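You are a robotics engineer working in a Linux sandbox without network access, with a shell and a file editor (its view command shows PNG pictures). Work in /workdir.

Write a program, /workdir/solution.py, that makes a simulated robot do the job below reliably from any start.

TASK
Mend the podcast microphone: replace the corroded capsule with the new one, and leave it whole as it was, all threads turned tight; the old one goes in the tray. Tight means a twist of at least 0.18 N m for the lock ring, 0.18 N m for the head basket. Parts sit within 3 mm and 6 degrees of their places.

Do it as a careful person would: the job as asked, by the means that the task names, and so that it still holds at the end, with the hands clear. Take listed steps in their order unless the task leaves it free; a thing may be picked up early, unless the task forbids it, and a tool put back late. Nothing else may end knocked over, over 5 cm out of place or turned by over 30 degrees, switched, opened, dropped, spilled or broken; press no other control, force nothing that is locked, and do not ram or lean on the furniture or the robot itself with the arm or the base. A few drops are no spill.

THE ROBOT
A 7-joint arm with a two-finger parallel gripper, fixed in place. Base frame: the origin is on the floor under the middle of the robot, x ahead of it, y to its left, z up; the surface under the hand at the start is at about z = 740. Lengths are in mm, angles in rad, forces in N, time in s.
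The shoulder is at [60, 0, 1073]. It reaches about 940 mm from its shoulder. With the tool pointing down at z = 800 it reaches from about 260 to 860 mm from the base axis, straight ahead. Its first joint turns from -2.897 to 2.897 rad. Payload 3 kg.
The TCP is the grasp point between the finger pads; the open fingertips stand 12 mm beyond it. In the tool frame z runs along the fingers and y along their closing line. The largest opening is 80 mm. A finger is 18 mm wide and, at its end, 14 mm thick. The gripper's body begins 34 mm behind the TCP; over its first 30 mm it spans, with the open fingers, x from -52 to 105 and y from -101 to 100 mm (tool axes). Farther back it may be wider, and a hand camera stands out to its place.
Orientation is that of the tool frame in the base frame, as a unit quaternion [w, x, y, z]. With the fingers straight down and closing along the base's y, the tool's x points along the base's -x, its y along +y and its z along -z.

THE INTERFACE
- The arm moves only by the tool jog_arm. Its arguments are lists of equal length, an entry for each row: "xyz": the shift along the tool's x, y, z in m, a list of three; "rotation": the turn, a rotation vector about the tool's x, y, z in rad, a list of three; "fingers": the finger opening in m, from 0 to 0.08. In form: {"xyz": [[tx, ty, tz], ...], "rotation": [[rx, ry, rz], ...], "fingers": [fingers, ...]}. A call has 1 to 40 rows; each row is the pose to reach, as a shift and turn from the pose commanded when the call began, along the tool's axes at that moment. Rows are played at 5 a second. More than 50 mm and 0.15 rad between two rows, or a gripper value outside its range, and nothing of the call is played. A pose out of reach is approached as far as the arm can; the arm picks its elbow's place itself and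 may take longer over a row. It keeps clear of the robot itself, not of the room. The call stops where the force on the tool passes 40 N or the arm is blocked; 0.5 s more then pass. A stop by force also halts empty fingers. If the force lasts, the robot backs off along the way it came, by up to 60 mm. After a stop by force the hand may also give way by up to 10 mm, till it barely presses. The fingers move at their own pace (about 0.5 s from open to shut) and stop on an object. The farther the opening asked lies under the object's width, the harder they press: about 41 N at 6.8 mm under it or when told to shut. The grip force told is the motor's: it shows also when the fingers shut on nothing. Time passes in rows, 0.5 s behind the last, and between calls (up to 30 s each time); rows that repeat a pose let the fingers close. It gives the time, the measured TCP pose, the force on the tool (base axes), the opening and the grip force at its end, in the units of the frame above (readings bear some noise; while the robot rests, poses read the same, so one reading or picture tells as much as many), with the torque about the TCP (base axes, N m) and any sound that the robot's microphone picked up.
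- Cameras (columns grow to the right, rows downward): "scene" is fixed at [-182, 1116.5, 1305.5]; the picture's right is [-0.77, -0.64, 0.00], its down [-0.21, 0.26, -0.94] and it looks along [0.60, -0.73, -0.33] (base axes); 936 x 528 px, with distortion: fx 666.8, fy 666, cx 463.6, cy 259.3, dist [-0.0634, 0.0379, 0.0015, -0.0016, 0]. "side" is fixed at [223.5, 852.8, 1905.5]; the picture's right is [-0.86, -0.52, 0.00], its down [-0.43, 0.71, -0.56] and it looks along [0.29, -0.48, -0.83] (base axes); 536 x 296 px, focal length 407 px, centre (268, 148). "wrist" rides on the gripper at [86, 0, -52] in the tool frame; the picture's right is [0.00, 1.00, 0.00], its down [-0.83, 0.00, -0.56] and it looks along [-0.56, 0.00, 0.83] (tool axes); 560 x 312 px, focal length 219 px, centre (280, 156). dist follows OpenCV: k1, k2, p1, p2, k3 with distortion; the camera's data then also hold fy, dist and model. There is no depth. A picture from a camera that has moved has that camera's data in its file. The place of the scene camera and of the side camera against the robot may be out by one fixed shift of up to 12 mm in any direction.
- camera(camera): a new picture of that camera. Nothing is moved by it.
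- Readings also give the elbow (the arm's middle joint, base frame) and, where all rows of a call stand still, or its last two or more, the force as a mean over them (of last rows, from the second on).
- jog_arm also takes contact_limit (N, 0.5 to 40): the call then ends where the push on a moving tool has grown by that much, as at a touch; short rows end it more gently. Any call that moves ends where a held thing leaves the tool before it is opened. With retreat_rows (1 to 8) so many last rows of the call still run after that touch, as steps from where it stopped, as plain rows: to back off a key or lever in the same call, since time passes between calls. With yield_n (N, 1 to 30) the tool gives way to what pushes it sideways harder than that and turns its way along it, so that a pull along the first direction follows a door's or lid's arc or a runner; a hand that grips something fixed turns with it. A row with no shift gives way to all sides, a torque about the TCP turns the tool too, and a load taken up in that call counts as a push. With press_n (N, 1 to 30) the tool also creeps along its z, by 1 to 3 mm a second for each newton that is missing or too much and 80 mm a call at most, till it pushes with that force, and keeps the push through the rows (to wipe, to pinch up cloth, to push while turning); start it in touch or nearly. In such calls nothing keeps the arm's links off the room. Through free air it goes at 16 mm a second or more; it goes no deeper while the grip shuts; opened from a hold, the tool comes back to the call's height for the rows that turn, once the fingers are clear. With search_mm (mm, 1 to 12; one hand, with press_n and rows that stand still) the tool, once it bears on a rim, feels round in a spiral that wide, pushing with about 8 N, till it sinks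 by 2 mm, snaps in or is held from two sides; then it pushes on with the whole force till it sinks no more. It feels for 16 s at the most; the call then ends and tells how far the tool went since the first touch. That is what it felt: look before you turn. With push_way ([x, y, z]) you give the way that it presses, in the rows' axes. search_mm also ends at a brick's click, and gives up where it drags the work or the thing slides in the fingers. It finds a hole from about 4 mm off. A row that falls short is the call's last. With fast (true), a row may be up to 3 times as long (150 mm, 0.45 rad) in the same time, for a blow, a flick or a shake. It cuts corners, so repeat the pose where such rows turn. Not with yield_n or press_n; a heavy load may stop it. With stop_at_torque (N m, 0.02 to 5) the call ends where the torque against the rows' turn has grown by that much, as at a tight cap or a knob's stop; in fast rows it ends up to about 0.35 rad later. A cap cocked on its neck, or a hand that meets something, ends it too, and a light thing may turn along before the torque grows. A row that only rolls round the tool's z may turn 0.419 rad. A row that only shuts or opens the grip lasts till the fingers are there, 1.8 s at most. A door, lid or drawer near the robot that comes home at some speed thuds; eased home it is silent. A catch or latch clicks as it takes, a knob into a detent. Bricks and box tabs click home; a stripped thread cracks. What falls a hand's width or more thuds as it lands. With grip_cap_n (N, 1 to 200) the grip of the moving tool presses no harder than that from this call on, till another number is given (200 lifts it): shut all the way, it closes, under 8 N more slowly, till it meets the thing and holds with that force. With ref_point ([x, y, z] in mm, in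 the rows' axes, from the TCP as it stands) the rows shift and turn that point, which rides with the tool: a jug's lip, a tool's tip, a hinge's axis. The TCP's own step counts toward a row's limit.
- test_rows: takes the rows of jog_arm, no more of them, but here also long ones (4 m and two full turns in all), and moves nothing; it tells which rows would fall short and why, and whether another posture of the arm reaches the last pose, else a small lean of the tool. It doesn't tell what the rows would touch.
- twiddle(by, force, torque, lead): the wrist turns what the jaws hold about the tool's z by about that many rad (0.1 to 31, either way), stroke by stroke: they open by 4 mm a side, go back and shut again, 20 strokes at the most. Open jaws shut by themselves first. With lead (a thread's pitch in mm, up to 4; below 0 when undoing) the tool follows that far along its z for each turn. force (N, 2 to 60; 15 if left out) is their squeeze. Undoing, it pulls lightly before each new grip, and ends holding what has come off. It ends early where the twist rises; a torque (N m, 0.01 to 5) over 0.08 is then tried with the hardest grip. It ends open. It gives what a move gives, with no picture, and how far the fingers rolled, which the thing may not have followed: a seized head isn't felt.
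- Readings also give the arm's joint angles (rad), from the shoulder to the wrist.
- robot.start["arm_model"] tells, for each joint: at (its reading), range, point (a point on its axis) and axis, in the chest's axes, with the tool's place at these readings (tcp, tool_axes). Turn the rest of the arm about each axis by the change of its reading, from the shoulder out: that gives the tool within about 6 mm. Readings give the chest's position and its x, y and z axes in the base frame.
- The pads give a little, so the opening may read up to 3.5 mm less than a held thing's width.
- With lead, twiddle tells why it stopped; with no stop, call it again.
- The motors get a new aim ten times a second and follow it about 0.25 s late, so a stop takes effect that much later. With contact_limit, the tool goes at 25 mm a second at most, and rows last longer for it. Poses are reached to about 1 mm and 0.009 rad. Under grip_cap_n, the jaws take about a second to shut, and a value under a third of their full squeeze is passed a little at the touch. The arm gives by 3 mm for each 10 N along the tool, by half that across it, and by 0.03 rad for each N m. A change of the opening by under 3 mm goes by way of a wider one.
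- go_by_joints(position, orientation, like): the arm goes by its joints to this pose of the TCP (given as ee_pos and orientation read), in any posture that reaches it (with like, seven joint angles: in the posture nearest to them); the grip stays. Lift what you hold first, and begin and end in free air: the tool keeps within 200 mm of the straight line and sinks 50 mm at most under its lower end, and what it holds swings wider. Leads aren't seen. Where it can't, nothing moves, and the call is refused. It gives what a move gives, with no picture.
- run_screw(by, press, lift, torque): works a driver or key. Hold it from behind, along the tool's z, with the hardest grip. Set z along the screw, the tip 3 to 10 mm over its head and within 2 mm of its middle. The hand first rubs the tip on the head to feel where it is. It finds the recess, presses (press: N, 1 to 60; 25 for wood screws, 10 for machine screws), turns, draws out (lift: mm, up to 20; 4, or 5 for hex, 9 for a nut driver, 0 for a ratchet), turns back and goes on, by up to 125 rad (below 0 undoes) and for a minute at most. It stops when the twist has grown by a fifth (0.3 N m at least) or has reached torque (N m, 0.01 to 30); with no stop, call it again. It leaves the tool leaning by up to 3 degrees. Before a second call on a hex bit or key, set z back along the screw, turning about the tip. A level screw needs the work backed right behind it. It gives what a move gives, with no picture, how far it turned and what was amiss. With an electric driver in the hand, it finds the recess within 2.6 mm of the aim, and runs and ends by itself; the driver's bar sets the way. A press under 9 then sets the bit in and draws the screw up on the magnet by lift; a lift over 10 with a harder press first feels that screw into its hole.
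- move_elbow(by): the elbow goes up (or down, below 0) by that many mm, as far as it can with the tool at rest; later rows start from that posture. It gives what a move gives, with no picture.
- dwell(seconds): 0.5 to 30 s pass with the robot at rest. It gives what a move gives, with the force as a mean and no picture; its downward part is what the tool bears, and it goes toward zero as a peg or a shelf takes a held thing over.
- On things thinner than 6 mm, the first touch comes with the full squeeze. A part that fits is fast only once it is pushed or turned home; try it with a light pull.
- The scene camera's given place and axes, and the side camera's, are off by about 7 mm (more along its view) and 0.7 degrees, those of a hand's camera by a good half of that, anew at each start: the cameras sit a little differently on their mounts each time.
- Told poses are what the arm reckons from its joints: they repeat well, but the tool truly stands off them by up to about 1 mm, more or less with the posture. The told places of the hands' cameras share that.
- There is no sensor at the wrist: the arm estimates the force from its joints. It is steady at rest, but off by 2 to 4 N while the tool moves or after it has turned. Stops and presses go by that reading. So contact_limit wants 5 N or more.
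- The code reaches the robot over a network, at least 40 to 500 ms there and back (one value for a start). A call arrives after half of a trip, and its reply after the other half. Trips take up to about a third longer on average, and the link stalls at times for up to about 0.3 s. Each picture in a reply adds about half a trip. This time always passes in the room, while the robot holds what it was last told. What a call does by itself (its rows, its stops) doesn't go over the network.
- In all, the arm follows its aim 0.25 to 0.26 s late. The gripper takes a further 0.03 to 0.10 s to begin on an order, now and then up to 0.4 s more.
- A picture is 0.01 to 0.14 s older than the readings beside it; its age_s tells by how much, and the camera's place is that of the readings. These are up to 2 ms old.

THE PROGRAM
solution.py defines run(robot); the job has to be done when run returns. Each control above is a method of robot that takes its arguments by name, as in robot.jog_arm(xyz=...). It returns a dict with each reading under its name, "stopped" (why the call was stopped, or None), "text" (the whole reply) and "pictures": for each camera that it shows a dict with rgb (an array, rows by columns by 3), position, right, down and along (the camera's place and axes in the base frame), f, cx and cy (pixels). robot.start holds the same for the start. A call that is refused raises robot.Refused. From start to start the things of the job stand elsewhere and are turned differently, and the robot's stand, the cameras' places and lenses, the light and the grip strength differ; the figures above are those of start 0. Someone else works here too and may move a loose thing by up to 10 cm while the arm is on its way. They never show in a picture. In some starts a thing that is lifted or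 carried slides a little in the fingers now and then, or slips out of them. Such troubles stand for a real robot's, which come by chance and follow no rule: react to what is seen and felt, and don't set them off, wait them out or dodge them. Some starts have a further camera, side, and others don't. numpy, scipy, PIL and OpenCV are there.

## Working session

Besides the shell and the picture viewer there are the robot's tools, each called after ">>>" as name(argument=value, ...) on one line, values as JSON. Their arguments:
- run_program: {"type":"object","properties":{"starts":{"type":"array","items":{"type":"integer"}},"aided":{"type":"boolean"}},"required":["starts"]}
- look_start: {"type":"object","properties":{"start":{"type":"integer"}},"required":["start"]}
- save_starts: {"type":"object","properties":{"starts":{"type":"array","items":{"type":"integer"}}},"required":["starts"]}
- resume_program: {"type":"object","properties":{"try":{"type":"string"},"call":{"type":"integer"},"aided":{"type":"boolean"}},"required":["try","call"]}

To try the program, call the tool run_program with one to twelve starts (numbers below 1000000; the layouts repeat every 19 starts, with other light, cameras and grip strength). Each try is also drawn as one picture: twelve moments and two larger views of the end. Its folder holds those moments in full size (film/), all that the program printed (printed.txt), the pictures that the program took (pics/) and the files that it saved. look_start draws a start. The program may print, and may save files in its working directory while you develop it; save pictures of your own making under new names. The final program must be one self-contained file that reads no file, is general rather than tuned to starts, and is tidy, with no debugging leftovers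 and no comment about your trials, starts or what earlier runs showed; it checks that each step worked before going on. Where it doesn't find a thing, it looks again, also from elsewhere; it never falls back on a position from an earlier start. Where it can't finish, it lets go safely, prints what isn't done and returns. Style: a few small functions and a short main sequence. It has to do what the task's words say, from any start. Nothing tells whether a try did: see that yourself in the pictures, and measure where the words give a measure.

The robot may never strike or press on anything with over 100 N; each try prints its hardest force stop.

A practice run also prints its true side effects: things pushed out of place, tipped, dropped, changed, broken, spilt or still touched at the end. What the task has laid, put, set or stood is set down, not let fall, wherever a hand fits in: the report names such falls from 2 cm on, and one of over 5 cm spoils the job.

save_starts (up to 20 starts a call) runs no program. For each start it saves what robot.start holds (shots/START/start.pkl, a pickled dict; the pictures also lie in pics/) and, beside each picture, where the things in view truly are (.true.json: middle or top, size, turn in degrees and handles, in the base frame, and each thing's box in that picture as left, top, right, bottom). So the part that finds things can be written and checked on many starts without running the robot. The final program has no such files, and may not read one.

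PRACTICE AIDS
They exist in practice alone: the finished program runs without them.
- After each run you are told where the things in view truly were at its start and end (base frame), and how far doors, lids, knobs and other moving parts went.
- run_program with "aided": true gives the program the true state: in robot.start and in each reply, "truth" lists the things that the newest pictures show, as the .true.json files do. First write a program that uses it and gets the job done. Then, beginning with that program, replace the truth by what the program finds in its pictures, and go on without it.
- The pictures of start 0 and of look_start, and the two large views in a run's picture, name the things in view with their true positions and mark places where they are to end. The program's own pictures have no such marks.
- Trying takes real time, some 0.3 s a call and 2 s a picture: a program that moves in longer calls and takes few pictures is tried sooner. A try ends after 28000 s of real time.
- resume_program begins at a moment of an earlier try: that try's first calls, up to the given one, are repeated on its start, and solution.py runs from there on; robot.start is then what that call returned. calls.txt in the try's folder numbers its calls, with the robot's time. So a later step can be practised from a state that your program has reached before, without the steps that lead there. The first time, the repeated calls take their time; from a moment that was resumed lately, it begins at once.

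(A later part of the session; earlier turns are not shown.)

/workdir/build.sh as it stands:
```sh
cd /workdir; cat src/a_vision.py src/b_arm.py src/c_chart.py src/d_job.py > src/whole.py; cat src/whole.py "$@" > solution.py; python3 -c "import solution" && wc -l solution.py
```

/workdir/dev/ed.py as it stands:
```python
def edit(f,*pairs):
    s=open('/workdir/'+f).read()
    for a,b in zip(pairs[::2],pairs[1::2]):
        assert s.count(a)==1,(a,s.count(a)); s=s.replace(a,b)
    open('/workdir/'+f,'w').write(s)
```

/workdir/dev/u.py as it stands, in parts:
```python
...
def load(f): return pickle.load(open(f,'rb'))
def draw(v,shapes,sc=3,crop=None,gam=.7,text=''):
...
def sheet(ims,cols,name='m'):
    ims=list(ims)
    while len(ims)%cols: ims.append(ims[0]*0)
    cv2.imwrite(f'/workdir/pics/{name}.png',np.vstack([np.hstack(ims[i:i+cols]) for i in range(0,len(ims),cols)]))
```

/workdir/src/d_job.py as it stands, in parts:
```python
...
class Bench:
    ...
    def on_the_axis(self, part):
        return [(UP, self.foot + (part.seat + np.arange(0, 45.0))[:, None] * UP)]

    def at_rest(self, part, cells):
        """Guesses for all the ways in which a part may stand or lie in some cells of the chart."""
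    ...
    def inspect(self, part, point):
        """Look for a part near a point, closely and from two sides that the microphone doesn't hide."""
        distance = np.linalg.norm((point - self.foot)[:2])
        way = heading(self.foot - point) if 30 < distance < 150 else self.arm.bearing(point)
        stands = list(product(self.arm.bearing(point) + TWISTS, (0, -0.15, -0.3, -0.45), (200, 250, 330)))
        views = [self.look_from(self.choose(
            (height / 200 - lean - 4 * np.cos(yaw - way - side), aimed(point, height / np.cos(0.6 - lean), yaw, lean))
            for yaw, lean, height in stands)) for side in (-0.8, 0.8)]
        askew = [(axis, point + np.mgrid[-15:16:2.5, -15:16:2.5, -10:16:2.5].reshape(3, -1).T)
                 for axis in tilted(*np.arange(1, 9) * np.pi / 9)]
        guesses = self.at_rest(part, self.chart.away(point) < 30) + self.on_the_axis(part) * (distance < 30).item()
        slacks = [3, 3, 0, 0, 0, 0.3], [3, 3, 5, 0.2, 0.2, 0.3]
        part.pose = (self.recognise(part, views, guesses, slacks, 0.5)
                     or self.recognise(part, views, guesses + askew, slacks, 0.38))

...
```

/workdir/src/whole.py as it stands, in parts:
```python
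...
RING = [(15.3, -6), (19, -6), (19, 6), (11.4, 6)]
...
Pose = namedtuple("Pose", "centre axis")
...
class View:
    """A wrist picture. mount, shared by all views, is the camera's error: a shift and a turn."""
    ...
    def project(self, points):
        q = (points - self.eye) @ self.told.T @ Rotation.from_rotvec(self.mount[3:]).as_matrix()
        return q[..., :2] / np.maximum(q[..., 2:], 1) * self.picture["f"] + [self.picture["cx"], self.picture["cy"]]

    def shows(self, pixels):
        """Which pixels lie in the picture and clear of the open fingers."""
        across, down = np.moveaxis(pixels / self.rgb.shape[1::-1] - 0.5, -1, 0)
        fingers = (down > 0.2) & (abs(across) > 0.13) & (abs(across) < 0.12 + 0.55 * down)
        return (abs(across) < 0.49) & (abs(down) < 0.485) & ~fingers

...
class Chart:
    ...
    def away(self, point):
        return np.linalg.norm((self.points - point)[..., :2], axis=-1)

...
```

```bash
cd /workdir && cat dev/hooks.py dev/drops.py dev/lg.sh dev/tq.sh dev/yaw.py; sh build.sh dev/hooks.py dev/drops.py; ls runs | tail -20
```

```text
# ======== development hooks ========
import sys, pickle, time, traceback
np.set_printoptions(suppress=True, precision=2, linewidth=200)
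_T={}; _n=[0]; _F=[None]
def _note(r):
    t=r.get('truth',[])
    if isinstance(t,dict): t=t.get('things',t)
    for x in t:
        k=x['name']; o=_T.get(k)
        if o and 'centre' in x and k in ('podcast microphone','red scrap tray','yellow t-shirt','microphone leaflet') and (np.abs(np.subtract(x['centre'],o['centre'])).max()>1.5 or abs(x.get('yaw',0)-o.get('yaw',0))>2): print('   !!MOVED',k,o['centre'],x['centre'],o.get('yaw'),x.get('yaw'))
        _T[k]=x
def _tr(n):
    t=_T.get(n); return (t['centre'],t.get('tilt')) if t else None
def _fmt(a):
    if isinstance(a,Part): return a.name
    if isinstance(a,Hand): return 'H(%s tw%.2f l%.2f)'%(a.tcp.round(1),_F[0].arm.twist(a),a.lean)
    if isinstance(a,Pose): return 'P(%s %s)'%(a.centre.round(1),a.axis)
    if isinstance(a,(float,np.floating)): return '%.2f'%a
    if isinstance(a,np.ndarray): return str(a.round(1))
    if isinstance(a,(int,bool,np.bool_,str,type(None))): return str(a)
    return '.'
def _wrap(cls,name):
    f=getattr(cls,name)
    def g(s,*a,**k):
        print('%6.1f %s'%(s.arm.state['time_s'],name),*map(_fmt,a)); r=f(s,*a,**k)
        if name in('lower','screw_down','choose','resistance'): print('       ->',_fmt(r),_tr(s.held.name) if s.held and name=='lower' else '')
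        if name in('calibrate','track_microphone'): print('       mic',s.foot,'%.2f'%_sup[-1][1],_tr('podcast microphone'),s.mount*[1,1,1,57,57,57] if name=='calibrate' else '')
        if name in('check_hold','pick'): print('       in hand',_fmt(s.in_hand))
        return r
    setattr(cls,name,g)
for n in 'calibrate find_microphone track_microphone survey inspect search confirm check_hold choose'.split(): _wrap(Bench,n)
for n in 'approach take_hold let_go unscrew screw_down pick offer lower set_down insert resistance'.split(): _wrap(Fitter,n)
_sup=[]; _refine=refine
def refine(*a,**k):
    r=_refine(*a,**k); _sup.append(r); return r
_rec=Bench.recognise
def _recognise(s,part,*a,**k):
    del _sup[:]; r=_rec(s,part,*a,**k)
    print('       REC',sys._getframe(1).f_code.co_name,'p%d'%_n[0],part.name,_fmt(r),'sup',_fmt(next((x[1] for x in _sup if x[0] is r),None)),np.array([x[1] for x in _sup]),'true',_tr(part.name)); return r
Bench.recognise=_recognise
def _look(s):
    r=s.robot.camera(camera='wrist'); _note(r); _n[0]+=1
    r.update(T=dict(_T),last={k:v for k,v in s.arm.state.items() if k not in('pictures','truth','text')},mount=s.mount.copy(),foot=s.foot,held=s.held and s.held.name,in_hand=s.in_hand and tuple(s.in_hand),poses={p.name:p.pose and tuple(p.pose) for p in s.parts})
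    f=sys._getframe(1)
    while f.f_code.co_name in('look_from','<listcomp>','g'): f=f.f_back
    pickle.dump(r,open('p%03d_%s.pkl'%(_n[0],f.f_code.co_name),'wb'))
    return View(r['pictures']['wrist'],s.mount)
Bench.look=_look
_init=Bench.__init__
def _i(s,*a): _init(s,*a); _F[0]=s
Bench.__init__=_i
_jog=Arm.jog
def _j(s,sh,tu,**k):
    try: return _jog(s,sh,tu,**k)
    finally:
        l=s.state; _note(l); who=sys._getframe(1).f_code.co_name
        odd=[x[:90] for x in l['text'].split('\n') if x.startswith(('sound','out of'))]
        if l['stopped'] or odd or who=='roll' or (who=='fingers' and s.opening==0) or l['elbow'][2]<1000:
            print('%6.1f    %s'%(l['time_s'],who),len(sh),_fmt(s.hand),'F',l['contact_force'],'Tz',l['ft_torque'][2],'w',l['gripper_width'],l['finger_force'],(l['stopped'] or '')[11:50],odd or '','ELBOW %s %s'%(l['elbow'],l['joint angles']) if l['elbow'][2]<1000 or odd else '')
Arm.jog=_j
_drops={}
_pick=Fitter.pick
def _p(s,part,hand):
    _pick(s,part,hand)
    if DROPS and part.name not in _drops:
        _drops[part.name]=1
        if _rng.random()<DROPS:
            off=_rng.uniform(5,60)*towards(_rng.uniform(0,7))
            z=s.top()+18+part.bulk+np.linalg.norm(s.in_hand.centre)
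            s.travel(s.arm.hand._replace(tcp=np.r_[s.foot[:2],z]+off))
            s.arm.fingers(80); s.arm.rest(); s.arm.go(raised(s.arm.hand,30)); s.arm.fingers(0)
            print('setback: DROP',part.name,_tr(part.name)); raise Setback('d')
Fitter.pick=_p
DROPS=0
_run=run
def run(robot):
    global _rng; _rng=np.random.default_rng(int(robot.start['pictures']['wrist']['rgb'].sum()))
    out=sys.stdout; sys.stdout=open('log.txt','w',buffering=1); _note(robot.start)
    try: _run(robot)
    except Exception: traceback.print_exc(file=sys.stdout)
    sys.stdout=out
    L=open('log.txt').read().split('\n')
    print('; '.join([x[9:70] for x in L if x.startswith('setback') and x!='setback: d'][:12]+[L[-2][:150]]))
DROPS=0.6
grep -v -E "choose|track_mic|check_hold|-> H| confirm [a-z]+ [a-z]+$" /workdir/runs/$1/log.txt | sed -E 's/\[[0-9. ]+\] true/true/; s/  +/ /g' | cut -c1-${2:-170}
for d in /workdir/runs/$1_*; do echo $(basename $d) $(awk '/screw_down/{printf " |%s:",$4} /resistance/{r=1} r&&/->/{printf " %s",$2; r=0}' $d/log.txt) "| pulls:" $(awk '/unscrew/{u=1} /in hand/{u=0} u&&/ move /{n++} END{print n+0}' $d/log.txt) $(grep -E "fingers 3 .* w 3[5-8]\.[0-9] [2-6][0-9]" $d/log.txt | head -1 | sed -E 's/.* w/w/') searches $(grep -c " search " $d/log.txt) inspects $(grep -c -E "^ *[0-9.]+ inspect " $d/log.txt) lowers $(grep -c " lower " $d/log.txt) picks $(grep -c " pick " $d/log.txt); done
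import pickle,glob,sys
for pre in sys.argv[1:]:
  for d in sorted(glob.glob(f'/workdir/runs/{pre}_*')):
    Ts=[pickle.load(open(f,'rb'))['T'] for f in sorted(glob.glob(d+'/p*_confirm.pkl'))]; o=[]
    for n,z in (('lock ring',836),('head basket',849)):
        rel=lambda T:T[n]['yaw']-T['podcast microphone']['yaw']
        a=[T for T in Ts if n in T and T[n]['centre'][2]==z]; b=[T for T in Ts if n in T and T[n]['centre'][2]==z-3]
        if a and b: o.append((rel(b[-1])-rel(a[-1])+180)%360-180)
    print(d[-12:],o)
1039 solution.py
022_start2
022_start3
022_start5
022_start8
023_start0
023_start10
023_start18
023_start2
023_start3
023_start7
024_start0
024_start10
024_start18
024_start2
024_start3
024_start7
025_start2
026_start3
027_start3
028_start2
```

```bash
cd /workdir/dev && python3 - <<'E'
from ed import edit
edit('src/d_job.py',
'''        guesses = self.at_rest(part, self.chart.away(point) < 30) + self.on_the_axis(part) * (distance < 30).item()
''','''        guesses = self.at_rest(part, self.chart.away(point) < 30)
        if distance < 30:
            guesses += self.on_the_axis(part)
''')
E
cd /workdir; awk 'length>116{print FILENAME": "FNR": "length}' src/[a-d]_*.py; sh build.sh dev/hooks.py dev/drops.py
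```

```text
src/a_vision.py: 117: 120
src/d_job.py: 16: 117
src/d_job.py: 117: 117
src/d_job.py: 157: 118
src/d_job.py: 260: 118
1041 solution.py
```

>>> run_program(starts=[2,18,7,3,11,14], aided=true)

```text
start 2: the program ran to its end; ended at 1440 s after 548 calls; force stops 0; side effects: dm basket on the floor; picture: runs/029_start2/film.png
truly, at the start (base frame, mm): new capsule middle [736.0, 451.0, 772.0], turned 52.0 degrees; head basket middle [680.0, 310.0, 846.0], turned -90.0 degrees; tray top [680.0, 20.0, 758.0], turned -90.0 degrees; podcast microphone middle [680.0, 310.0, 793.0], turned -90.0 degrees
truly, at the end (base frame, mm): new capsule middle [736.0, 451.0, 772.0], turned 52.0 degrees; foam insert middle [680.0, 310.0, 853.0], turned -90.0 degrees; lock ring middle [680.0, 310.0, 833.0], turned -90.0 degrees; head basket middle [124.0, 294.0, 25.0], turned -13.0 degrees; tray top [680.0, 20.0, 758.0], turned -90.0 degrees; folded yellow t-shirt middle [913.0, -210.0, 777.0], turned -89.0 degrees; red scrap tray middle [680.0, 20.0, 765.0], turned -90.0 degrees; folded yellow t-shirt middle [922.0, -217.0, 756.0], turned -91.0 degrees; pile board middle [920.0, -215.0, 743.0], turned -90.0 degrees; microphone leaflet middle [1001.0, 314.0, 873.0], turned -89.0 degrees; beige kit board middle [730.0, 310.0, 753.0], turned -90.0 degrees; podcast microphone middle [680.0, 310.0, 793.0], turned -90.0 degrees
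DROP head basket ([124.0, 294.0, 25.0], 91); the head basket is nowhere to be seen; the head basket is nowhere to be seen; the hand couldn't get where it was sent; the head basket is nowhere to be seen; the head basket is nowhere to be seen; the head basket is nowhere to be seen; the head basket is nowhere to be seen; the hand couldn't get where it was sent; the head basket is nowhere to be seen; the head basket is nowhere to be seen; the head basket is nowhere to be seen; not done: take off the head basket, take off the foam insert, take off the lock ring, put the corroded capsule in the tray, fit the new capsule, fit t

start 18: the program ran to its end; ended at 783 s after 405 calls; force stops 0; side effects: none; picture: runs/029_start18/film.png
truly, at the start (base frame, mm): new capsule middle [569.0, 529.0, 772.0], turned -40.0 degrees; head basket middle [530.0, 310.0, 846.0], turned -90.0 degrees; tray top [530.0, 20.0, 758.0], turned -90.0 degrees; podcast microphone middle [530.0, 310.0, 793.0], turned -90.0 degrees
truly, at the end (base frame, mm): new capsule middle [569.0, 529.0, 772.0], turned -40.0 degrees; foam insert middle [590.0, 171.0, 768.0], turned -110.0 degrees; lock ring middle [630.0, 430.0, 760.0], turned 137.0 degrees; head basket middle [463.0, 226.0, 779.0], turned -39.0 degrees; corroded capsule middle [651.0, 365.0, 772.0], turned -35.0 degrees; tray top [530.0, 20.0, 758.0], turned -90.0 degrees; beige kit board middle [580.0, 310.0, 753.0], turned -90.0 degrees; podcast microphone middle [530.0, 310.0, 793.0], turned -90.0 degrees; microphone leaflet middle [863.0, 245.0, 873.0], turned -93.0 degrees; red scrap tray middle [530.0, 20.0, 765.0], turned -90.0 degrees
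DROP head basket ([463.0, 226.0, 779.0], 91); DROP corroded capsule ([649.0, 364.0, 772.0], 180); the fingers missed the corroded capsule; the fingers missed the corroded capsule; the fingers missed the corroded capsule; the fingers missed the corroded capsule; the fingers missed the corroded capsule; the fingers missed the corroded capsule; the fingers missed the corroded capsule; the fingers missed the corroded capsule; the fingers missed the corroded capsule; the fingers missed the corroded capsule; not done: put the corroded capsule in the tray, fit the new capsule, fit the lock ring, fit the foam insert, fit the head basket

start 7: the program ran to its end; ended at 951 s after 508 calls; force stops 1, the hardest at 40 N; side effects: none; picture: runs/029_start7/film.png
truly, at the start (base frame, mm): new capsule middle [648.0, 495.0, 772.0], turned 94.0 degrees; head basket middle [580.0, 260.0, 846.0], turned -90.0 degrees; tray top [580.0, -30.0, 758.0], turned -90.0 degrees
truly, at the end (base frame, mm): new capsule middle [257.0, 219.0, 753.0], turned 96.0 degrees; foam insert middle [620.0, 400.0, 768.0], turned -81.0 degrees; lock ring middle [701.0, 340.0, 760.0], turned 143.0 degrees; head basket middle [680.0, 80.0, 786.0], turned 123.0 degrees; corroded capsule middle [580.0, -30.0, 776.0], turned -108.0 degrees; tray top [580.0, -30.0, 758.0], turned -90.0 degrees; podcast microphone middle [581.0, 260.0, 793.0], turned -90.0 degrees; beige kit board middle [630.0, 260.0, 753.0], turned -90.0 degrees; microphone leaflet middle [908.0, 289.0, 873.0], turned -90.0 degrees; red scrap tray middle [580.0, -30.0, 765.0], turned -90.0 degrees
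DROP new capsule ([257.0, 219.0, 753.0], 97); the fingers missed the new capsule; the hand couldn't get where it was sent; the hand couldn't get where it was sent; the hand couldn't get where it was sent; the hand couldn't get where it was sent; the hand couldn't get where it was sent; the hand couldn't get where it was sent; the hand couldn't get where it was sent; the hand couldn't get where it was sent; the fingers missed the new capsule; the fingers missed the new capsule; not done: fit the new capsule, fit the lock ring, fit the foam insert, fit the head basket

start 3: the program ran to its end; ended at 1439 s after 750 calls; force stops 0; side effects: none; picture: runs/029_start3/film.png
truly, at the start (base frame, mm): new capsule middle [682.0, 613.0, 772.0], turned 151.0 degrees; head basket middle [630.0, 360.0, 846.0], turned -90.0 degrees; tray top [630.0, 70.0, 758.0], turned -90.0 degrees; podcast microphone middle [630.0, 360.0, 793.0], turned -90.0 degrees; beige kit board middle [680.0, 360.0, 753.0], turned -90.0 degrees; red scrap tray middle [630.0, 70.0, 765.0], turned -90.0 degrees
truly, at the end (base frame, mm): new capsule middle [630.0, 360.0, 841.0], turned 46.0 degrees; foam insert middle [684.0, 261.0, 768.0], turned 159.0 degrees; lock ring middle [561.0, 515.0, 760.0], turned -2.0 degrees; head basket middle [422.0, 519.0, 765.0], turned 63.0 degrees; corroded capsule middle [629.0, 70.0, 776.0], turned -107.0 degrees; tray top [630.0, 70.0, 758.0], turned -90.0 degrees; podcast microphone middle [630.0, 360.0, 793.0], turned -90.0 degrees; beige kit board middle [680.0, 360.0, 753.0], turned -90.0 degrees; microphone leaflet middle [955.0, 461.0, 873.0], turned -93.0 degrees
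DROP head basket ([422.0, 519.0, 765.0], 91); DROP foam insert ([684.0, 260.0, 768.0], 180); DROP lock ring ([561.0, 515.0, 760.0], 180); it slipped out of the fingers; the hand couldn't get where it was sent; the lock ring can't be made out; the lock ring can't be made out; the lock ring can't be made out; the lock ring can't be made out; the lock ring can't be made out; the lock ring can't be made out; the lock ring can't be made out; not done: fit the lock ring, fit the foam insert, fit the head basket

start 11: the program ran to its end; ended at 439 s after 217 calls; force stops 0; side effects: dm ring on the floor; picture: runs/029_start11/film.png
truly, at the start (base frame, mm): new capsule middle [506.0, 532.0, 772.0], turned 179.0 degrees; head basket middle [530.0, 360.0, 846.0], turned -90.0 degrees; tray top [530.0, 70.0, 758.0], turned -90.0 degrees
truly, at the end (base frame, mm): new capsule middle [506.0, 532.0, 772.0], turned 179.0 degrees; foam insert middle [570.0, 220.0, 768.0], turned -104.0 degrees; head basket middle [255.0, 291.0, 765.0], turned -88.0 degrees; corroded capsule middle [530.0, 360.0, 841.0], turned -90.0 degrees; tray top [530.0, 70.0, 758.0], turned -90.0 degrees; yellow t-shirt middle [550.0, 894.0, 775.0], its own corners (two of the hem, then the upper outer ends) [[545.0, 813.0, 742.0], [527.0, 889.0, 741.0], [648.0, 910.0, 741.0], [477.0, 833.0, 743.0]], the middle of its top edge [602.0, 986.0, 742.0], 17% lying open; podcast microphone middle [530.0, 360.0, 793.0], turned -90.0 degrees; beige kit board middle [580.0, 360.0, 753.0], turned -90.0 degrees
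DROP head basket ([255.0, 291.0, 765.0], 91); DROP lock ring ([-564.0, 677.0, 19.0], 90); it is out of the arm's reach; it is out of the arm's reach; it is out of the arm's reach; it is out of the arm's reach; it is out of the arm's reach; it is out of the arm's reach; it is out of the arm's reach; it is out of the arm's reach; it is out of the arm's reach; it is out of the arm's reach; not done: take off the lock ring, put the corroded capsule in the tray, fit the new capsule, fit the lock ring, fit the foam insert, fit the head bask

start 14: the program ran to its end; ended at 1407 s after 636 calls; force stops 0; side effects: none; picture: runs/029_start14/film.png
truly, at the start (base frame, mm): new capsule middle [541.0, 563.0, 772.0], turned 12.0 degrees; head basket middle [530.0, 210.0, 846.0], turned -90.0 degrees; tray top [530.0, -80.0, 758.0], turned -90.0 degrees; podcast microphone middle [530.0, 210.0, 793.0], turned -90.0 degrees; beige kit board middle [580.0, 210.0, 753.0], turned -90.0 degrees; red scrap tray middle [530.0, -80.0, 765.0], turned -90.0 degrees
truly, at the end (base frame, mm): new capsule middle [541.0, 563.0, 772.0], turned 12.0 degrees; foam insert middle [570.0, 70.0, 768.0], turned -106.0 degrees; lock ring middle [490.0, 273.0, 768.0], turned 115.0 degrees; head basket middle [449.0, 307.0, 786.0], turned 80.0 degrees; corroded capsule middle [530.0, 210.0, 841.0], turned -90.0 degrees; tray top [530.0, -80.0, 758.0], turned -90.0 degrees; podcast microphone middle [530.0, 210.0, 793.0], turned -90.0 degrees; beige kit board middle [580.0, 210.0, 753.0], turned -90.0 degrees; red scrap tray middle [530.0, -80.0, 765.0], turned -90.0 degrees
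DROP head basket ([461.0, 295.0, 786.0], 180); DROP lock ring ([490.0, 273.0, 768.0], 154); the lock ring can't be made out; the lock ring can't be made out; the lock ring can't be made out; the lock ring can't be made out; the lock ring can't be made out; the lock ring can't be made out; the lock ring can't be made out; the lock ring can't be made out; the lock ring can't be made out; the lock ring can't be made out; not done: take off the lock ring, put the corroded capsule in the tray, fit the new capsule, fit the lock ring, fit the foam insert, fit the head bask
```

```bash
cd /workdir; sh dev/lg.sh 029_start18 | grep -A45 "DROP corroded" | head -70
```

```text
setback: DROP corroded capsule ([649.0, 364.0, 772.0], 180)
setback: d
 384.5 let_go
 388.0 approach corroded capsule
 388.0 search corroded capsule
 388.0 survey
 408.6 inspect corroded capsule [651.2 362.5 772.9]
 REC inspect p44 corroded capsule P([649.9 363.2 771.2] [-0.01 0. -1. ]) sup 0.74 true ([649.0, 364.0, 772.0], 180)
 REC confirm p45 corroded capsule P([649.5 364.2 771.2] [-0.01 0. -1. ]) sup 0.47 true ([649.0, 364.0, 772.0], 180)
 438.3 pick corroded capsule H([650.6 363. 780.8] tw1.70 l-0.55)
 438.3 take_hold corroded capsule H([650.6 363. 780.8] tw1.70 l-0.55)
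 446.5 fingers 3 H([650.8 362.8 781.2] tw1.70 l-0.55) F [-0.2, 0.0, -1.0] Tz -0.02 w 26.4 29.0 
setback: the fingers missed the corroded capsule
 448.2 let_go
 451.7 approach corroded capsule
 REC confirm p46 corroded capsule P([651.4 362.6 771.2] [-0.01 0. -1. ]) sup 0.65 true ([650.0, 364.0, 772.0], 180)
 467.1 pick corroded capsule H([652.7 360.7 780.2] tw-1.49 l0.85)
 467.1 take_hold corroded capsule H([652.7 360.7 780.2] tw-1.49 l0.85)
 477.9 fingers 3 H([652.6 361.2 780.7] tw-1.50 l0.84) F [-0.8, -0.7, 2.6] Tz 0.01 w 26.6 29.5 
setback: the fingers missed the corroded capsule
 479.7 let_go
 482.9 approach corroded capsule
 REC confirm p47 corroded capsule P([649.6 362.7 771.2] [-0.01 0. -1. ]) sup 0.47 true ([650.0, 364.0, 772.0], 180)
 500.9 pick corroded capsule H([650.7 363.5 780.9] tw3.30 l-0.45)
 500.9 take_hold corroded capsule H([650.7 363.5 780.9] tw3.30 l-0.45)
 511.9 fingers 3 H([650.5 363.3 781.4] tw3.30 l-0.44) F [-0.5, -1.0, -0.7] Tz -0.07 w 26.4 29.2 
setback: the fingers missed the corroded capsule
 513.6 let_go
 517.1 approach corroded capsule
 REC confirm p48 corroded capsule P([652.5 363.2 771.2] [-0.01 0. -1. ]) sup 0.42 true ([650.0, 364.0, 772.0], 180)
 533.4 pick corroded capsule H([651.4 363.6 780.9] tw-0.90 l-0.45)
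 533.4 take_hold corroded capsule H([651.4 363.6 780.9] tw-0.90 l-0.45)
 544.4 fingers 3 H([651.8 363.8 781.3] tw-0.90 l-0.45) F [0.5, -0.7, 0.9] Tz 0.13 w 26.6 29.3 
setback: the fingers missed the corroded capsule
 546.1 let_go
 549.5 approach corroded capsule
 REC confirm p49 corroded capsule P([651.3 365. 771.2] [-0.01 0. -1. ]) sup 0.49 true ([650.0, 364.0, 772.0], 180)
 557.6 pick corroded capsule H([650.9 363.8 780.9] tw0.70 l-0.45)
 557.6 take_hold corroded capsule H([650.9 363.8 780.9] tw0.70 l-0.45)
 566.0 fingers 3 H([650.9 363.7 781.6] tw0.70 l-0.45) F [0.5, 0.2, 0.2] Tz 0.15 w 26.4 29.5 
setback: the fingers missed the corroded capsule
 567.7 let_go
 571.1 approach corroded capsule
 REC confirm p50 corroded capsule P([650.3 365.4 771.2] [-0.01 0. -1. ]) sup 0.63 true ([650.0, 365.0, 772.0], 180)
 578.8 pick corroded capsule H([649.8 367.4 780.3] tw1.30 l0.80)
 578.8 take_hold corroded capsule H([649.8 367.4 780.3] tw1.30 l0.80)
```

```bash
cd /workdir; sh dev/lg.sh 029_start14 | grep -A25 "DROP lock" | head -40; echo; sh dev/lg.sh 029_start3 | grep -B25 -A30 "slipped out" | head -80
```

```text
setback: DROP lock ring ([490.0, 273.0, 768.0], 154)
setback: d
 322.2 let_go
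 325.4 approach lock ring -1.70
 325.4 search lock ring
 325.4 survey
 348.2 inspect lock ring [489.6 272.8 760.1]
 REC inspect p41 lock ring None sup None true ([490.0, 273.0, 768.0], 154)
 REC inspect p41 lock ring P([489.7 272.7 768.1] [ 0.2 -0.39 -0.9 ]) sup 0.59 true ([490.0, 273.0, 768.0], 154)
 REC confirm p42 lock ring None sup None true ([490.0, 273.0, 768.0], 154)
 382.3 inspect lock ring [489.7 272.7 768.1]
 REC inspect p44 lock ring None sup None true ([490.0, 273.0, 768.0], 154)
 REC inspect p44 lock ring P([489.7 273.4 768.1] [ 0.18 -0.29 -0.94]) sup 0.53 true ([490.0, 273.0, 768.0], 154)
 REC confirm p45 lock ring None sup None true ([490.0, 273.0, 768.0], 154)
 408.2 inspect lock ring [489.7 273.4 768.1]
 REC inspect p47 lock ring None sup None true ([490.0, 273.0, 768.0], 154)
 REC inspect p47 lock ring P([489.8 273.4 768.1] [ 0.18 -0.3 -0.94]) sup 0.54 true ([490.0, 273.0, 768.0], 154)
 REC confirm p48 lock ring None sup None true ([490.0, 273.0, 768.0], 154)
 434.1 inspect lock ring [489.8 273.4 768.1]
 REC inspect p50 lock ring None sup None true ([490.0, 273.0, 768.0], 154)
 REC inspect p50 lock ring P([489.8 273. 768.4] [ 0.2 -0.38 -0.9 ]) sup 0.62 true ([490.0, 273.0, 768.0], 154)
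setback: the lock ring can't be made out
 456.9 approach lock ring -1.70
 REC confirm p51 lock ring None sup None true ([490.0, 273.0, 768.0], 154)
 461.3 inspect lock ring [489.8 273. 768.4]
 REC inspect p53 lock ring None sup None true ([490.0, 273.0, 768.0], 154)

 REC confirm p58 new capsule P([681.3 613.6 772.5] [0. 0. 1.]) sup 0.77 true ([682.0, 613.0, 772.0], 0)
 515.5 pick new capsule H([680.2 612.6 782.2] tw3.10 l0.50)
 515.5 take_hold new capsule H([680.2 612.6 782.2] tw3.10 l0.50)
 522.3 fingers 3 H([680.1 612.9 782.5] tw3.11 l0.50) F [1.4, 2.0, -0.2] Tz 0.0 w 21.1 27.7 
 in hand P([-3.6 0. 9.4] [ 0.48 0. -0.88])
 524.6 insert
 524.6 offer [629.3 361.4 841.5] 24.00
 in hand P([-4.1 -0. 8.7] [ 0.48 0. -0.88])
 mic [628.94 361.2 754.53] 0.73 ([630.0, 360.0, 793.0], 0) 
 536.5 lower [628.9 361.2 841.5] 12.00
 545.9 move 17 H([628.9 361.8 851.4] tw1.49 l0.50) F [-0.2, -0.5, 2.6] Tz 0.06 w 21.1 27.9 row 12: the force on the tool changed b 
 -> 0.28 ([630.0, 360.0, 841.0], 1)
 545.9 let_go
 549.2 approach new capsule 0.00 1.25
 mic [628.89 360.9 754.53] 0.67 ([630.0, 360.0, 793.0], 0) 
 REC confirm p61 new capsule P([628.9 360.9 841.3] [0. 0. 1.]) sup 0.75 true ([630.0, 360.0, 841.0], 0)
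 556.6 approach lock ring 3.30 1.25
 REC confirm p62 lock ring P([558.9 514.9 760.5] [ 0. 0. -1.]) sup 0.68 true ([561.0, 515.0, 760.0], 180)
 562.9 pick lock ring H([557.6 513.8 771. ] tw-0.10 l-0.60)
 562.9 take_hold lock ring H([557.6 513.8 771. ] tw-0.10 l-0.60)
 570.7 fingers 3 H([557.6 513.8 771.1] tw-0.10 l-0.60) F [0.6, 2.1, -1.1] Tz 0.04 w 36.5 28.0 
 in hand P([ 4.6 -0. 9.7] [ 0.56 -0. 0.83])
 573.0 set_down
 573.0 offer [749.4 141.3 773.5] 25 1.57
 576.0 move 9 H([557.7 514. 870. ] tw-0.10 l-0.60) F [0.0, -1.0, -0.7] Tz 0.03 w 0.0 19.9 row 7: the held thing left the tool; th 
setback: it slipped out of the fingers
 577.6 let_go
 580.8 approach lock ring 3.30 1.25
 580.8 search lock ring
 580.8 survey
 591.1 move 7 H([ 308.2 295.8 1060.3] tw-0.00 l-0.00) F [1.7, -1.6, -0.5] Tz 0.0 w 80.0 0.0 ['out of reach, approached as far as the arm can: row 4 (row 4: the arm would 
 591.9 move 4 H([ 308.4 295.7 1060.2] tw-0.00 l0.00) F [1.6, 0.1, 0.2] Tz 0.02 w 80.0 0.0 ['out of reach, approached as far as the arm can: row 1 (row 1: the arm would me
 592.8 move 4 H([ 308.4 295.7 1060.2] tw-0.00 l0.00) F [1.5, 0.2, 0.2] Tz 0.07 w 80.0 0.0 ['out of reach, approached as far as the arm can: row 1 (row 1: the arm would me
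setback: the hand couldn't get where it was sent
 602.8 approach lock ring 3.30 1.25
 602.8 search lock ring
 602.8 survey
 622.4 inspect lock ring [561.4 515.9 760.5]
 REC inspect p73 lock ring P([559.6 516. 760.5] [ 0. 0. -1.]) sup 0.76 true ([561.0, 515.0, 760.0], 180)
 REC confirm p74 lock ring None sup None true ([561.0, 515.0, 760.0], 180)
 646.3 inspect lock ring [559.6 516. 760.5]
 REC inspect p76 lock ring P([559.6 516.1 760.5] [ 0. 0. -1.]) sup 0.77 true ([561.0, 515.0, 760.0], 180)
 REC confirm p77 lock ring None sup None true ([561.0, 515.0, 760.0], 180)
 667.8 inspect lock ring [559.6 516.1 760.5]
 REC inspect p79 lock ring P([559.7 516.1 760.5] [ 0. 0. -1.]) sup 0.77 true ([561.0, 515.0, 760.0], 180)
 REC confirm p80 lock ring None sup None true ([561.0, 515.0, 760.0], 180)
 689.3 inspect lock ring [559.7 516.1 760.5]
 REC inspect p82 lock ring P([559.6 515.9 760.5] [ 0. 0. -1.]) sup 0.76 true ([561.0, 515.0, 760.0], 180)
setback: the lock ring can't be made out
 706.6 approach lock ring 3.30 1.25
 REC confirm p83 lock ring None sup None true ([561.0, 515.0, 760.0], 180)
 713.0 inspect lock ring [559.6 515.9 760.5]
 REC inspect p85 lock ring P([559.8 516.1 760.5] [ 0. 0. -1.]) sup 0.76 true ([561.0, 515.0, 760.0], 180)
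 REC confirm p86 lock ring None sup None true ([561.0, 515.0, 760.0], 180)
 734.5 inspect lock ring [559.8 516.1 760.5]
 REC inspect p88 lock ring P([559.6 515.9 760.5] [ 0. 0. -1.]) sup 0.77 true ([561.0, 515.0, 760.0], 180)
```

```bash
cd /workdir; sh dev/lg.sh 029_start7 220 | grep -A60 "DROP new" | head -70; cat dev/u.py
```

```text
setback: DROP new capsule ([257.0, 219.0, 753.0], 97)
setback: d
 364.0 let_go
 367.1 approach new capsule 0.00 1.25
 367.1 search new capsule
 367.1 survey
 384.5 inspect new capsule [570.6 542.9 772.4]
 REC inspect p40 new capsule None sup None true ([257.0, 219.0, 753.0], 97)
 REC inspect p40 new capsule None sup None true ([257.0, 219.0, 753.0], 97)
 403.5 inspect new capsule [883.1 95.4 753.1]
 REC inspect p42 new capsule None sup None true ([257.0, 219.0, 753.0], 97)
 REC inspect p42 new capsule None sup None true ([257.0, 219.0, 753.0], 97)
 414.6 inspect new capsule [543.1 700.4 753.1]
 REC inspect p44 new capsule None sup None true ([257.0, 219.0, 753.0], 97)
 REC inspect p44 new capsule None sup None true ([257.0, 219.0, 753.0], 97)
 427.4 inspect new capsule [580.6 260.4 841.4]
 REC inspect p46 new capsule None sup None true ([257.0, 219.0, 753.0], 97)
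 REC inspect p46 new capsule P([579. 263.2 831.4] [ 0.15 0.63 -0.77]) sup 0.49 true ([257.0, 219.0, 753.0], 97)
 REC confirm p47 new capsule P([583.4 270.8 831.4] [ 0.15 0.63 -0.77]) sup 0.37 true ([257.0, 219.0, 753.0], 97)
 447.6 pick new capsule H([583.3 268.7 838.4] tw0.70 l1.00)
 447.6 take_hold new capsule H([583.3 268.7 838.4] tw0.70 l1.00)
 457.2 fingers 3 H([583.7 268.9 838.8] tw0.70 l1.01) F [-0.1, 0.8, 0.1] Tz 0.08 w 28.6 28.7 
setback: the fingers missed the new capsule
 458.8 let_go
 461.9 approach new capsule 0.00 1.25
 REC confirm p48 new capsule None sup None true ([257.0, 219.0, 753.0], 97)
 465.2 inspect new capsule [583.4 270.8 831.4]
 REC inspect p50 new capsule None sup None true ([257.0, 219.0, 753.0], 97)
 REC inspect p50 new capsule P([584.5 266.6 823.9] [ 0.35 0.54 -0.77]) sup 0.53 true ([257.0, 219.0, 753.0], 97)
 REC confirm p51 new capsule None sup None true ([257.0, 219.0, 753.0], 97)
 487.3 inspect new capsule [584.5 266.6 823.9]
 REC inspect p53 new capsule None sup None true ([257.0, 219.0, 753.0], 97)
 REC inspect p53 new capsule P([585.7 267.2 821.4] [ 0.41 0.49 -0.77]) sup 0.49 true ([257.0, 219.0, 753.0], 97)
 REC confirm p54 new capsule P([585.9 266.5 821.4] [ 0.4 0.5 -0.77]) sup 0.44 true ([257.0, 219.0, 753.0], 97)
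 506.9 pick new capsule H([585.2 263.8 828.7] tw-0.10 l0.85)
 506.9 take_hold new capsule H([585.2 263.8 828.7] tw-0.10 l0.85)
 513.0 move 9 H([586.2 264.5 835.5] tw-0.10 l0.85) F [2.5, 0.0, 0.6] Tz -0.1 w 37.6 0.1 row 9: the force on the tool changed by 
 514.2 move 3 H([586.8 263.9 835.6] tw-0.09 l0.85) F [0.5, -1.1, 0.7] Tz -0.22 w 37.6 0.0 row 3: the force on the tool changed by 
 515.4 move 3 H([587.1 264.3 835.5] tw-0.09 l0.85) F [-1.5, 1.3, 1.5] Tz 0.33 w 37.6 0.1 row 3: the force on the tool changed by 
setback: the hand couldn't get where it was sent
 516.9 approach new capsule 0.00 1.25
 REC confirm p55 new capsule None sup None true ([257.0, 219.0, 753.0], 97)
 529.2 inspect new capsule [585.9 266.5 821.4]
 REC inspect p57 new capsule None sup None true ([257.0, 219.0, 753.0], 97)
 REC inspect p57 new capsule P([586.8 259.8 818.9] [-0.28 0.19 0.94]) sup 0.44 true ([257.0, 219.0, 753.0], 97)
 mic [580.41 260.48 754.39] 0.52 ([580.0, 260.0, 793.0], 0) 
 REC confirm p58 new capsule None sup None true ([257.0, 219.0, 753.0], 97)
 554.4 inspect new capsule [586.5 259.9 818.9]
 REC inspect p60 new capsule None sup None true ([257.0, 219.0, 753.0], 97)
 REC inspect p60 new capsule P([583.1 261.1 814.9] [ 0.22 0.06 -0.97]) sup 0.54 true ([257.0, 219.0, 753.0], 97)
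 REC confirm p61 new capsule P([584.6 260.2 814.9] [ 0.22 0.06 -0.97]) sup 0.38 true ([257.0, 219.0, 753.0], 97)
 575.0 pick new capsule H([585.1 258.3 823.4] tw-1.09 l1.00)
 575.0 take_hold new capsule H([585.1 258.3 823.4] tw-1.09 l1.00)
 580.8 move 9 H([585.7 258.8 835.3] tw-1.10 l1.00) F [0.8, 0.2, 0.1] Tz -0.06 w 38.0 0.1 row 8: the force on the tool changed by 
 581.9 move 4 H([585.9 258.7 835.3] tw-1.09 l1.00) F [-0.1, 0.4, -0.1] Tz 0.13 w 38.0 0.1 row 3: the force on the tool changed by 
 583.0 move 4 H([585.9 258.7 835.3] tw-1.09 l1.00) F [0.7, -2.1, 1.8] Tz -0.22 w 38.0 0.0 row 3: the force on the tool changed by 
setback: the hand couldn't get where it was sent
 584.5 approach new capsule 0.00 1.25
 REC confirm p62 new capsule P([587.6 262.3 814.9] [ 0.22 0.06 -0.97]) sup 0.34 true ([257.0, 219.0, 753.0], 97)
 597.7 pick new capsule H([585.1 264.2 823.4] tw1.49 l1.00)
 597.7 take_hold new capsule H([585.1 264.2 823.4] tw1.49 l1.00)
import sys,pickle,glob,time; sys.path.insert(0,'/workdir/src')
import numpy as np, cv2
np.set_printoptions(suppress=True,precision=2,linewidth=200)
def load(f): return pickle.load(open(f,'rb'))
def draw(v,shapes,sc=3,crop=None,gam=.7,text=''):
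    im=(255*np.clip(v.picture['rgb']/max(60,np.percentile(v.picture['rgb'],98)),0,1)**gam).astype('uint8')[...,::-1]
    im=cv2.resize(im,None,fx=sc,fy=sc,interpolation=cv2.INTER_CUBIC)
    for (prof,pose),col in zip(shapes,[(0,0,255),(0,255,0),(255,0,0)]*5):
        for p in v.contour(prof,pose)[1]: cv2.circle(im,tuple(np.clip(np.round((p+.5)*sc-.5),-9999,9999).astype(int).tolist()),1 if sc>2 else 0,col,-1)
    if crop is not None:
        c,h=crop; im=cv2.getRectSubPix(im,(2*h*sc,2*h*sc),tuple((np.clip(v.project(c),0,[559,311])*sc).tolist()))
    cv2.putText(im,text,(2,12),0,.42,(255,255,0),1)
    return im
def sheet(ims,cols,name='m'):
    ims=list(ims)
    while len(ims)%cols: ims.append(ims[0]*0)
    cv2.imwrite(f'/workdir/pics/{name}.png',np.vstack([np.hstack(ims[i:i+cols]) for i in range(0,len(ims),cols)]))
```

```bash
cd /workdir; grep -E "REC confirm p(74|77) " runs/029_start3/log.txt; grep -E "REC confirm p(42|45) " runs/029_start14/log.txt; cat dev/t14.py; cd dev; cat > t15.py <<'E'
from u import *
from whole import *
ims=[]
for f in ['029_start3/p062_confirm','029_start3/p074_confirm','029_start14/p042_confirm','029_start14/p045_confirm']:
    r=load(f'/workdir/runs/{f}.pkl'); v=View(r['pictures']['wrist'],r['mount']); p=Pose(*r['poses']['lock ring'])
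    print(v.project(p.centre), v.shows(v.project(p.centre)))
    ims.append(draw(v,[([np.array(RING,float)],p)],sc=1,text=f))
sheet(ims,2)
E
python3 t15.py
```

```text
       REC confirm p74 lock ring None sup None [0.71] true ([561.0, 515.0, 760.0], 180)
       REC confirm p77 lock ring None sup None [0.73] true ([561.0, 515.0, 760.0], 180)
       REC confirm p42 lock ring None sup None [0.2] true ([490.0, 273.0, 768.0], 154)
       REC confirm p45 lock ring None sup None [0.19] true ([490.0, 273.0, 768.0], 154)
from t12 import *
import collections
S=collections.defaultdict(list)
for d in sorted(sum((glob.glob(f'../runs/{a}_*') for a in sys.argv[1:]),[])):
    L=open(f'{d}/log.txt').read(); P=parts()
    sv=[load(f) for f in sorted(glob.glob(f'{d}/p*_survey.pkl'))[:7]]
    c=Chart([View(x['pictures']['wrist'],sv[0]['mount']) for x in sv],sv[0]['foot'])
    for who,k,n,ce,ax,sup in re.findall(r'REC (\w+) p(\d+) (\w+ \w+) P\(\[(.*?)\] \[(.*?)\]\) sup ([\d.]+)',L):
        r=load(glob.glob(f'{d}/p{int(k):03d}_*')[0]); v=View(r['pictures']['wrist'],r['mount']); part=P[n]
        pose=Pose(np.array(ce.split(),float),unit(np.array(ax.split(),float)))
        spokes = v.contour([part.profile], pose)[0] - pose.centre
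        halo = 1.3 * part.bulk * unit(np.cross(spokes, pose.centre - v.eye))
        inner, outer = np.median(sample(v.tint, v.project(pose.centre + [0.85 * spokes, halo])), axis=1)
        S[n,who].append([*(inner-c.board_tint)[:2],np.linalg.norm((inner-outer)*[1,1,.3]),float(sup)])
for k in sorted(S): a=np.array(S[k]); print(k,len(a),P[k[0]].tint,'need %.2f'%(.25*np.linalg.norm(P[k[0]].tint)),a.min(0),np.median(a,0),a.max(0))
[279.97 141.49] True
[279.87 249.54] True
[281.38 187.66] True
[283.46 185.54] True
```

View /workdir/pics/m.png

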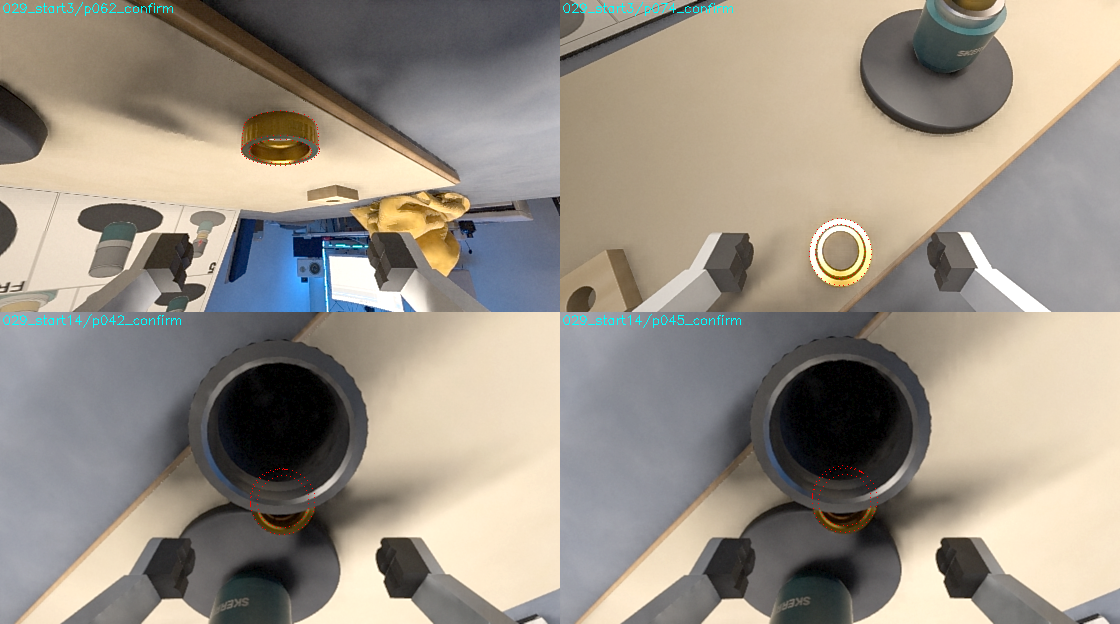

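```bash
cd /workdir; sh dev/lg.sh 029_start11 220 | grep -A14 "DROP lock" | head -30; sh dev/lg.sh 029_start2 260 | grep -B4 "couldn't get" | head -12; cat dev/t12.py; ls dev; grep -n -E "^ ?(1[5-9][0-9]|2[0-9][0-9]) " runs/029_start18/calls.txt | head -3; head -3 runs/029_start18/calls.txt
```

```text
setback: DROP lock ring ([-564.0, 677.0, 19.0], 90)
setback: d
 345.3 let_go
 348.5 approach lock ring -1.70
 348.5 search lock ring
 348.5 survey
 373.4 inspect lock ring [565.4 417. 773.4]
 REC inspect p41 lock ring None sup None true ([-564.0, 677.0, 19.0], 90)
 REC inspect p41 lock ring None sup None true ([-564.0, 677.0, 19.0], 90)
 399.5 inspect lock ring [460.4 832. 759. ]
 REC inspect p43 lock ring None sup None true ([-564.0, 677.0, 19.0], 90)
 REC inspect p43 lock ring P([460. 833.1 761. ] [-0.98 -0.19 0.05]) sup 0.50 true ([-564.0, 677.0, 19.0], 90)
setback: it is out of the arm's reach
 415.5 approach lock ring -1.70
setback: it is out of the arm's reach
 401.5 survey
 409.1 move 7 H([ 307.9 294.2 1060.2] tw0.00 l0.00) F [0.3, 1.5, 2.7] Tz 0.54 w 80.0 0.1 ['out of reach, approached as far as the arm can: row 3 (row 3: the arm would meet the robot'] ELBOW [-119.7, 271.8, 1074.0] [-0.771, -1.705, 1.016, 2.456, 1.208, 2.019, -
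 410.0 move 4 H([ 308.1 293.8 1060.2] tw0.00 l-0.00) F [0.3, 1.8, 2.7] Tz 0.57 w 80.0 0.0 ['out of reach, approached as far as the arm can: row 1 (row 1: the arm would meet the robot'] ELBOW [-120.0, 273.0, 1074.0] [-0.771, -1.705, 1.016, 2.456, 1.208, 2.019, 
 410.8 move 4 H([ 308.2 293.8 1060.2] tw0.00 l0.00) F [0.2, 1.9, 2.7] Tz 0.58 w 80.0 0.1 ['out of reach, approached as far as the arm can: row 1 (row 1: the arm would meet the robot'] ELBOW [-120.0, 273.0, 1074.0] [-0.771, -1.705, 1.016, 2.456, 1.208, 2.019, -
setback: the hand couldn't get where it was sent
--
 867.2 survey
 876.3 move 7 H([ 316.6 287.2 1060.1] tw-0.00 l-0.00) F [0.8, -0.1, 3.5] Tz 0.64 w 80.0 0.0 ['out of reach, approached as far as the arm can: row 4 (row 4: the arm would meet the robot'] ELBOW [-119.0, 273.0, 1088.0] [-0.771, -1.656, 1.028, 2.457, 1.187, 1.974
 877.2 move 4 H([ 316.9 287. 1060.2] tw-0.00 l0.00) F [1.2, 0.7, 3.4] Tz 0.67 w 80.0 0.0 ['out of reach, approached as far as the arm can: row 1 (row 1: the arm would meet the robot'] ELBOW [-119.0, 273.1, 1089.0] [-0.773, -1.655, 1.028, 2.457, 1.187, 1.976, -
 878.0 move 4 H([ 316.9 287. 1060.2] tw-0.00 l0.00) F [1.2, 0.6, 3.3] Tz 0.68 w 80.0 0.0 ['out of reach, approached as far as the arm can: row 1 (row 1: the arm would meet the robot'] ELBOW [-119.0, 273.1, 1089.0] [-0.773, -1.655, 1.028, 2.457, 1.187, 1.976, -
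setback: the hand couldn't get where it was sent
from u import *
from whole import *
import whole,re
def parts():
    s=open('/workdir/src/d_job.py').read(); return {p.name:p for p in [eval(x) for x in re.findall(r'= (Part\(".*\))\n',s)]}
class R: start=load('../shots/0/start.pkl')
if __name__=='__main__':
  orf=refine; Q=[]; whole.refine=lambda *a:(Q.append(orf(*a)),Q[-1])[1]
  for d in sys.argv[1:]:
    L=open(f'../runs/{d}/log.txt').read(); nf=nt=0
    for n,pt,k in re.findall(r' inspect (\w+ \w+) \[([^\]]*)\][\s\S]*?REC inspect p(\d+)',L):
        k=int(k); pt=np.array(pt.split(),float); rs=[load(f'../runs/{d}/p{i:03d}_inspect.pkl') for i in (k-1,k)]; r=rs[1]
        P=parts(); b=Fitter(R,list(P.values())); b.mount=r['mount']; b.foot=r['foot']; t=r['T'][n]
        vs=[View(x['pictures']['wrist'],b.mount) for x in rs]
        if np.linalg.norm(vs[0].project(pt)-[280,156])>30: continue
        true=np.linalg.norm(pt-t['centre'])<30; nf+=not true; nt+=true
        if (not true and nf>9) or (true and nt>5): continue
        for m,p in r['poses'].items(): P[m].pose=p and Pose(*p)
        sv=[f for f in sorted(glob.glob(f'../runs/{d}/p*_survey.pkl')) if int(f.split('/p')[-1][:3])<k][-7:]
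        b.chart=Chart([View(load(f)['pictures']['wrist'],b.mount) for f in sv],b.foot)
        it=iter(vs); b.look_from=lambda h:next(it); del Q[:]; t0=time.time(); b.inspect(P[n],pt); p=P[n].pose
        print(d[4:],k,n,'TRUE' if true else 'false',p and ((p.centre-t['centre']).round(1),round(np.degrees(np.arccos(np.clip(p.axis[2],-1,1)))),t['tilt']),'%.2f %.2f'%(max(q[1] for q in Q[:24]),max([0]+[q[1] for q in Q[24:]])),'%.0fs'%(time.time()-t0))
drops.py
e1.py
e10.py
e2.py
e3.py
e4.py
e5.py
e6.py
e7.py
e8.py
e9.py
ed.py
hooks.py
lg.sh
lib0.py
mont.py
mounts.pkl
src_016
src_022
t1.py
t10.py
t11.py
t12.py
t13.py
t14.py
t15.py
t2.py
t3.py
t4.py
t5.py
t6.py
t7.py
t8.py
t9.py
tq.sh
u.py
v0.py
yaw.py
150:150 306.6 s jog_arm
151:151 308.4 s jog_arm
152:152 309.9 s jog_arm
1 1.1 s jog_arm
2 3.4 s jog_arm
3 3.6 s camera
```

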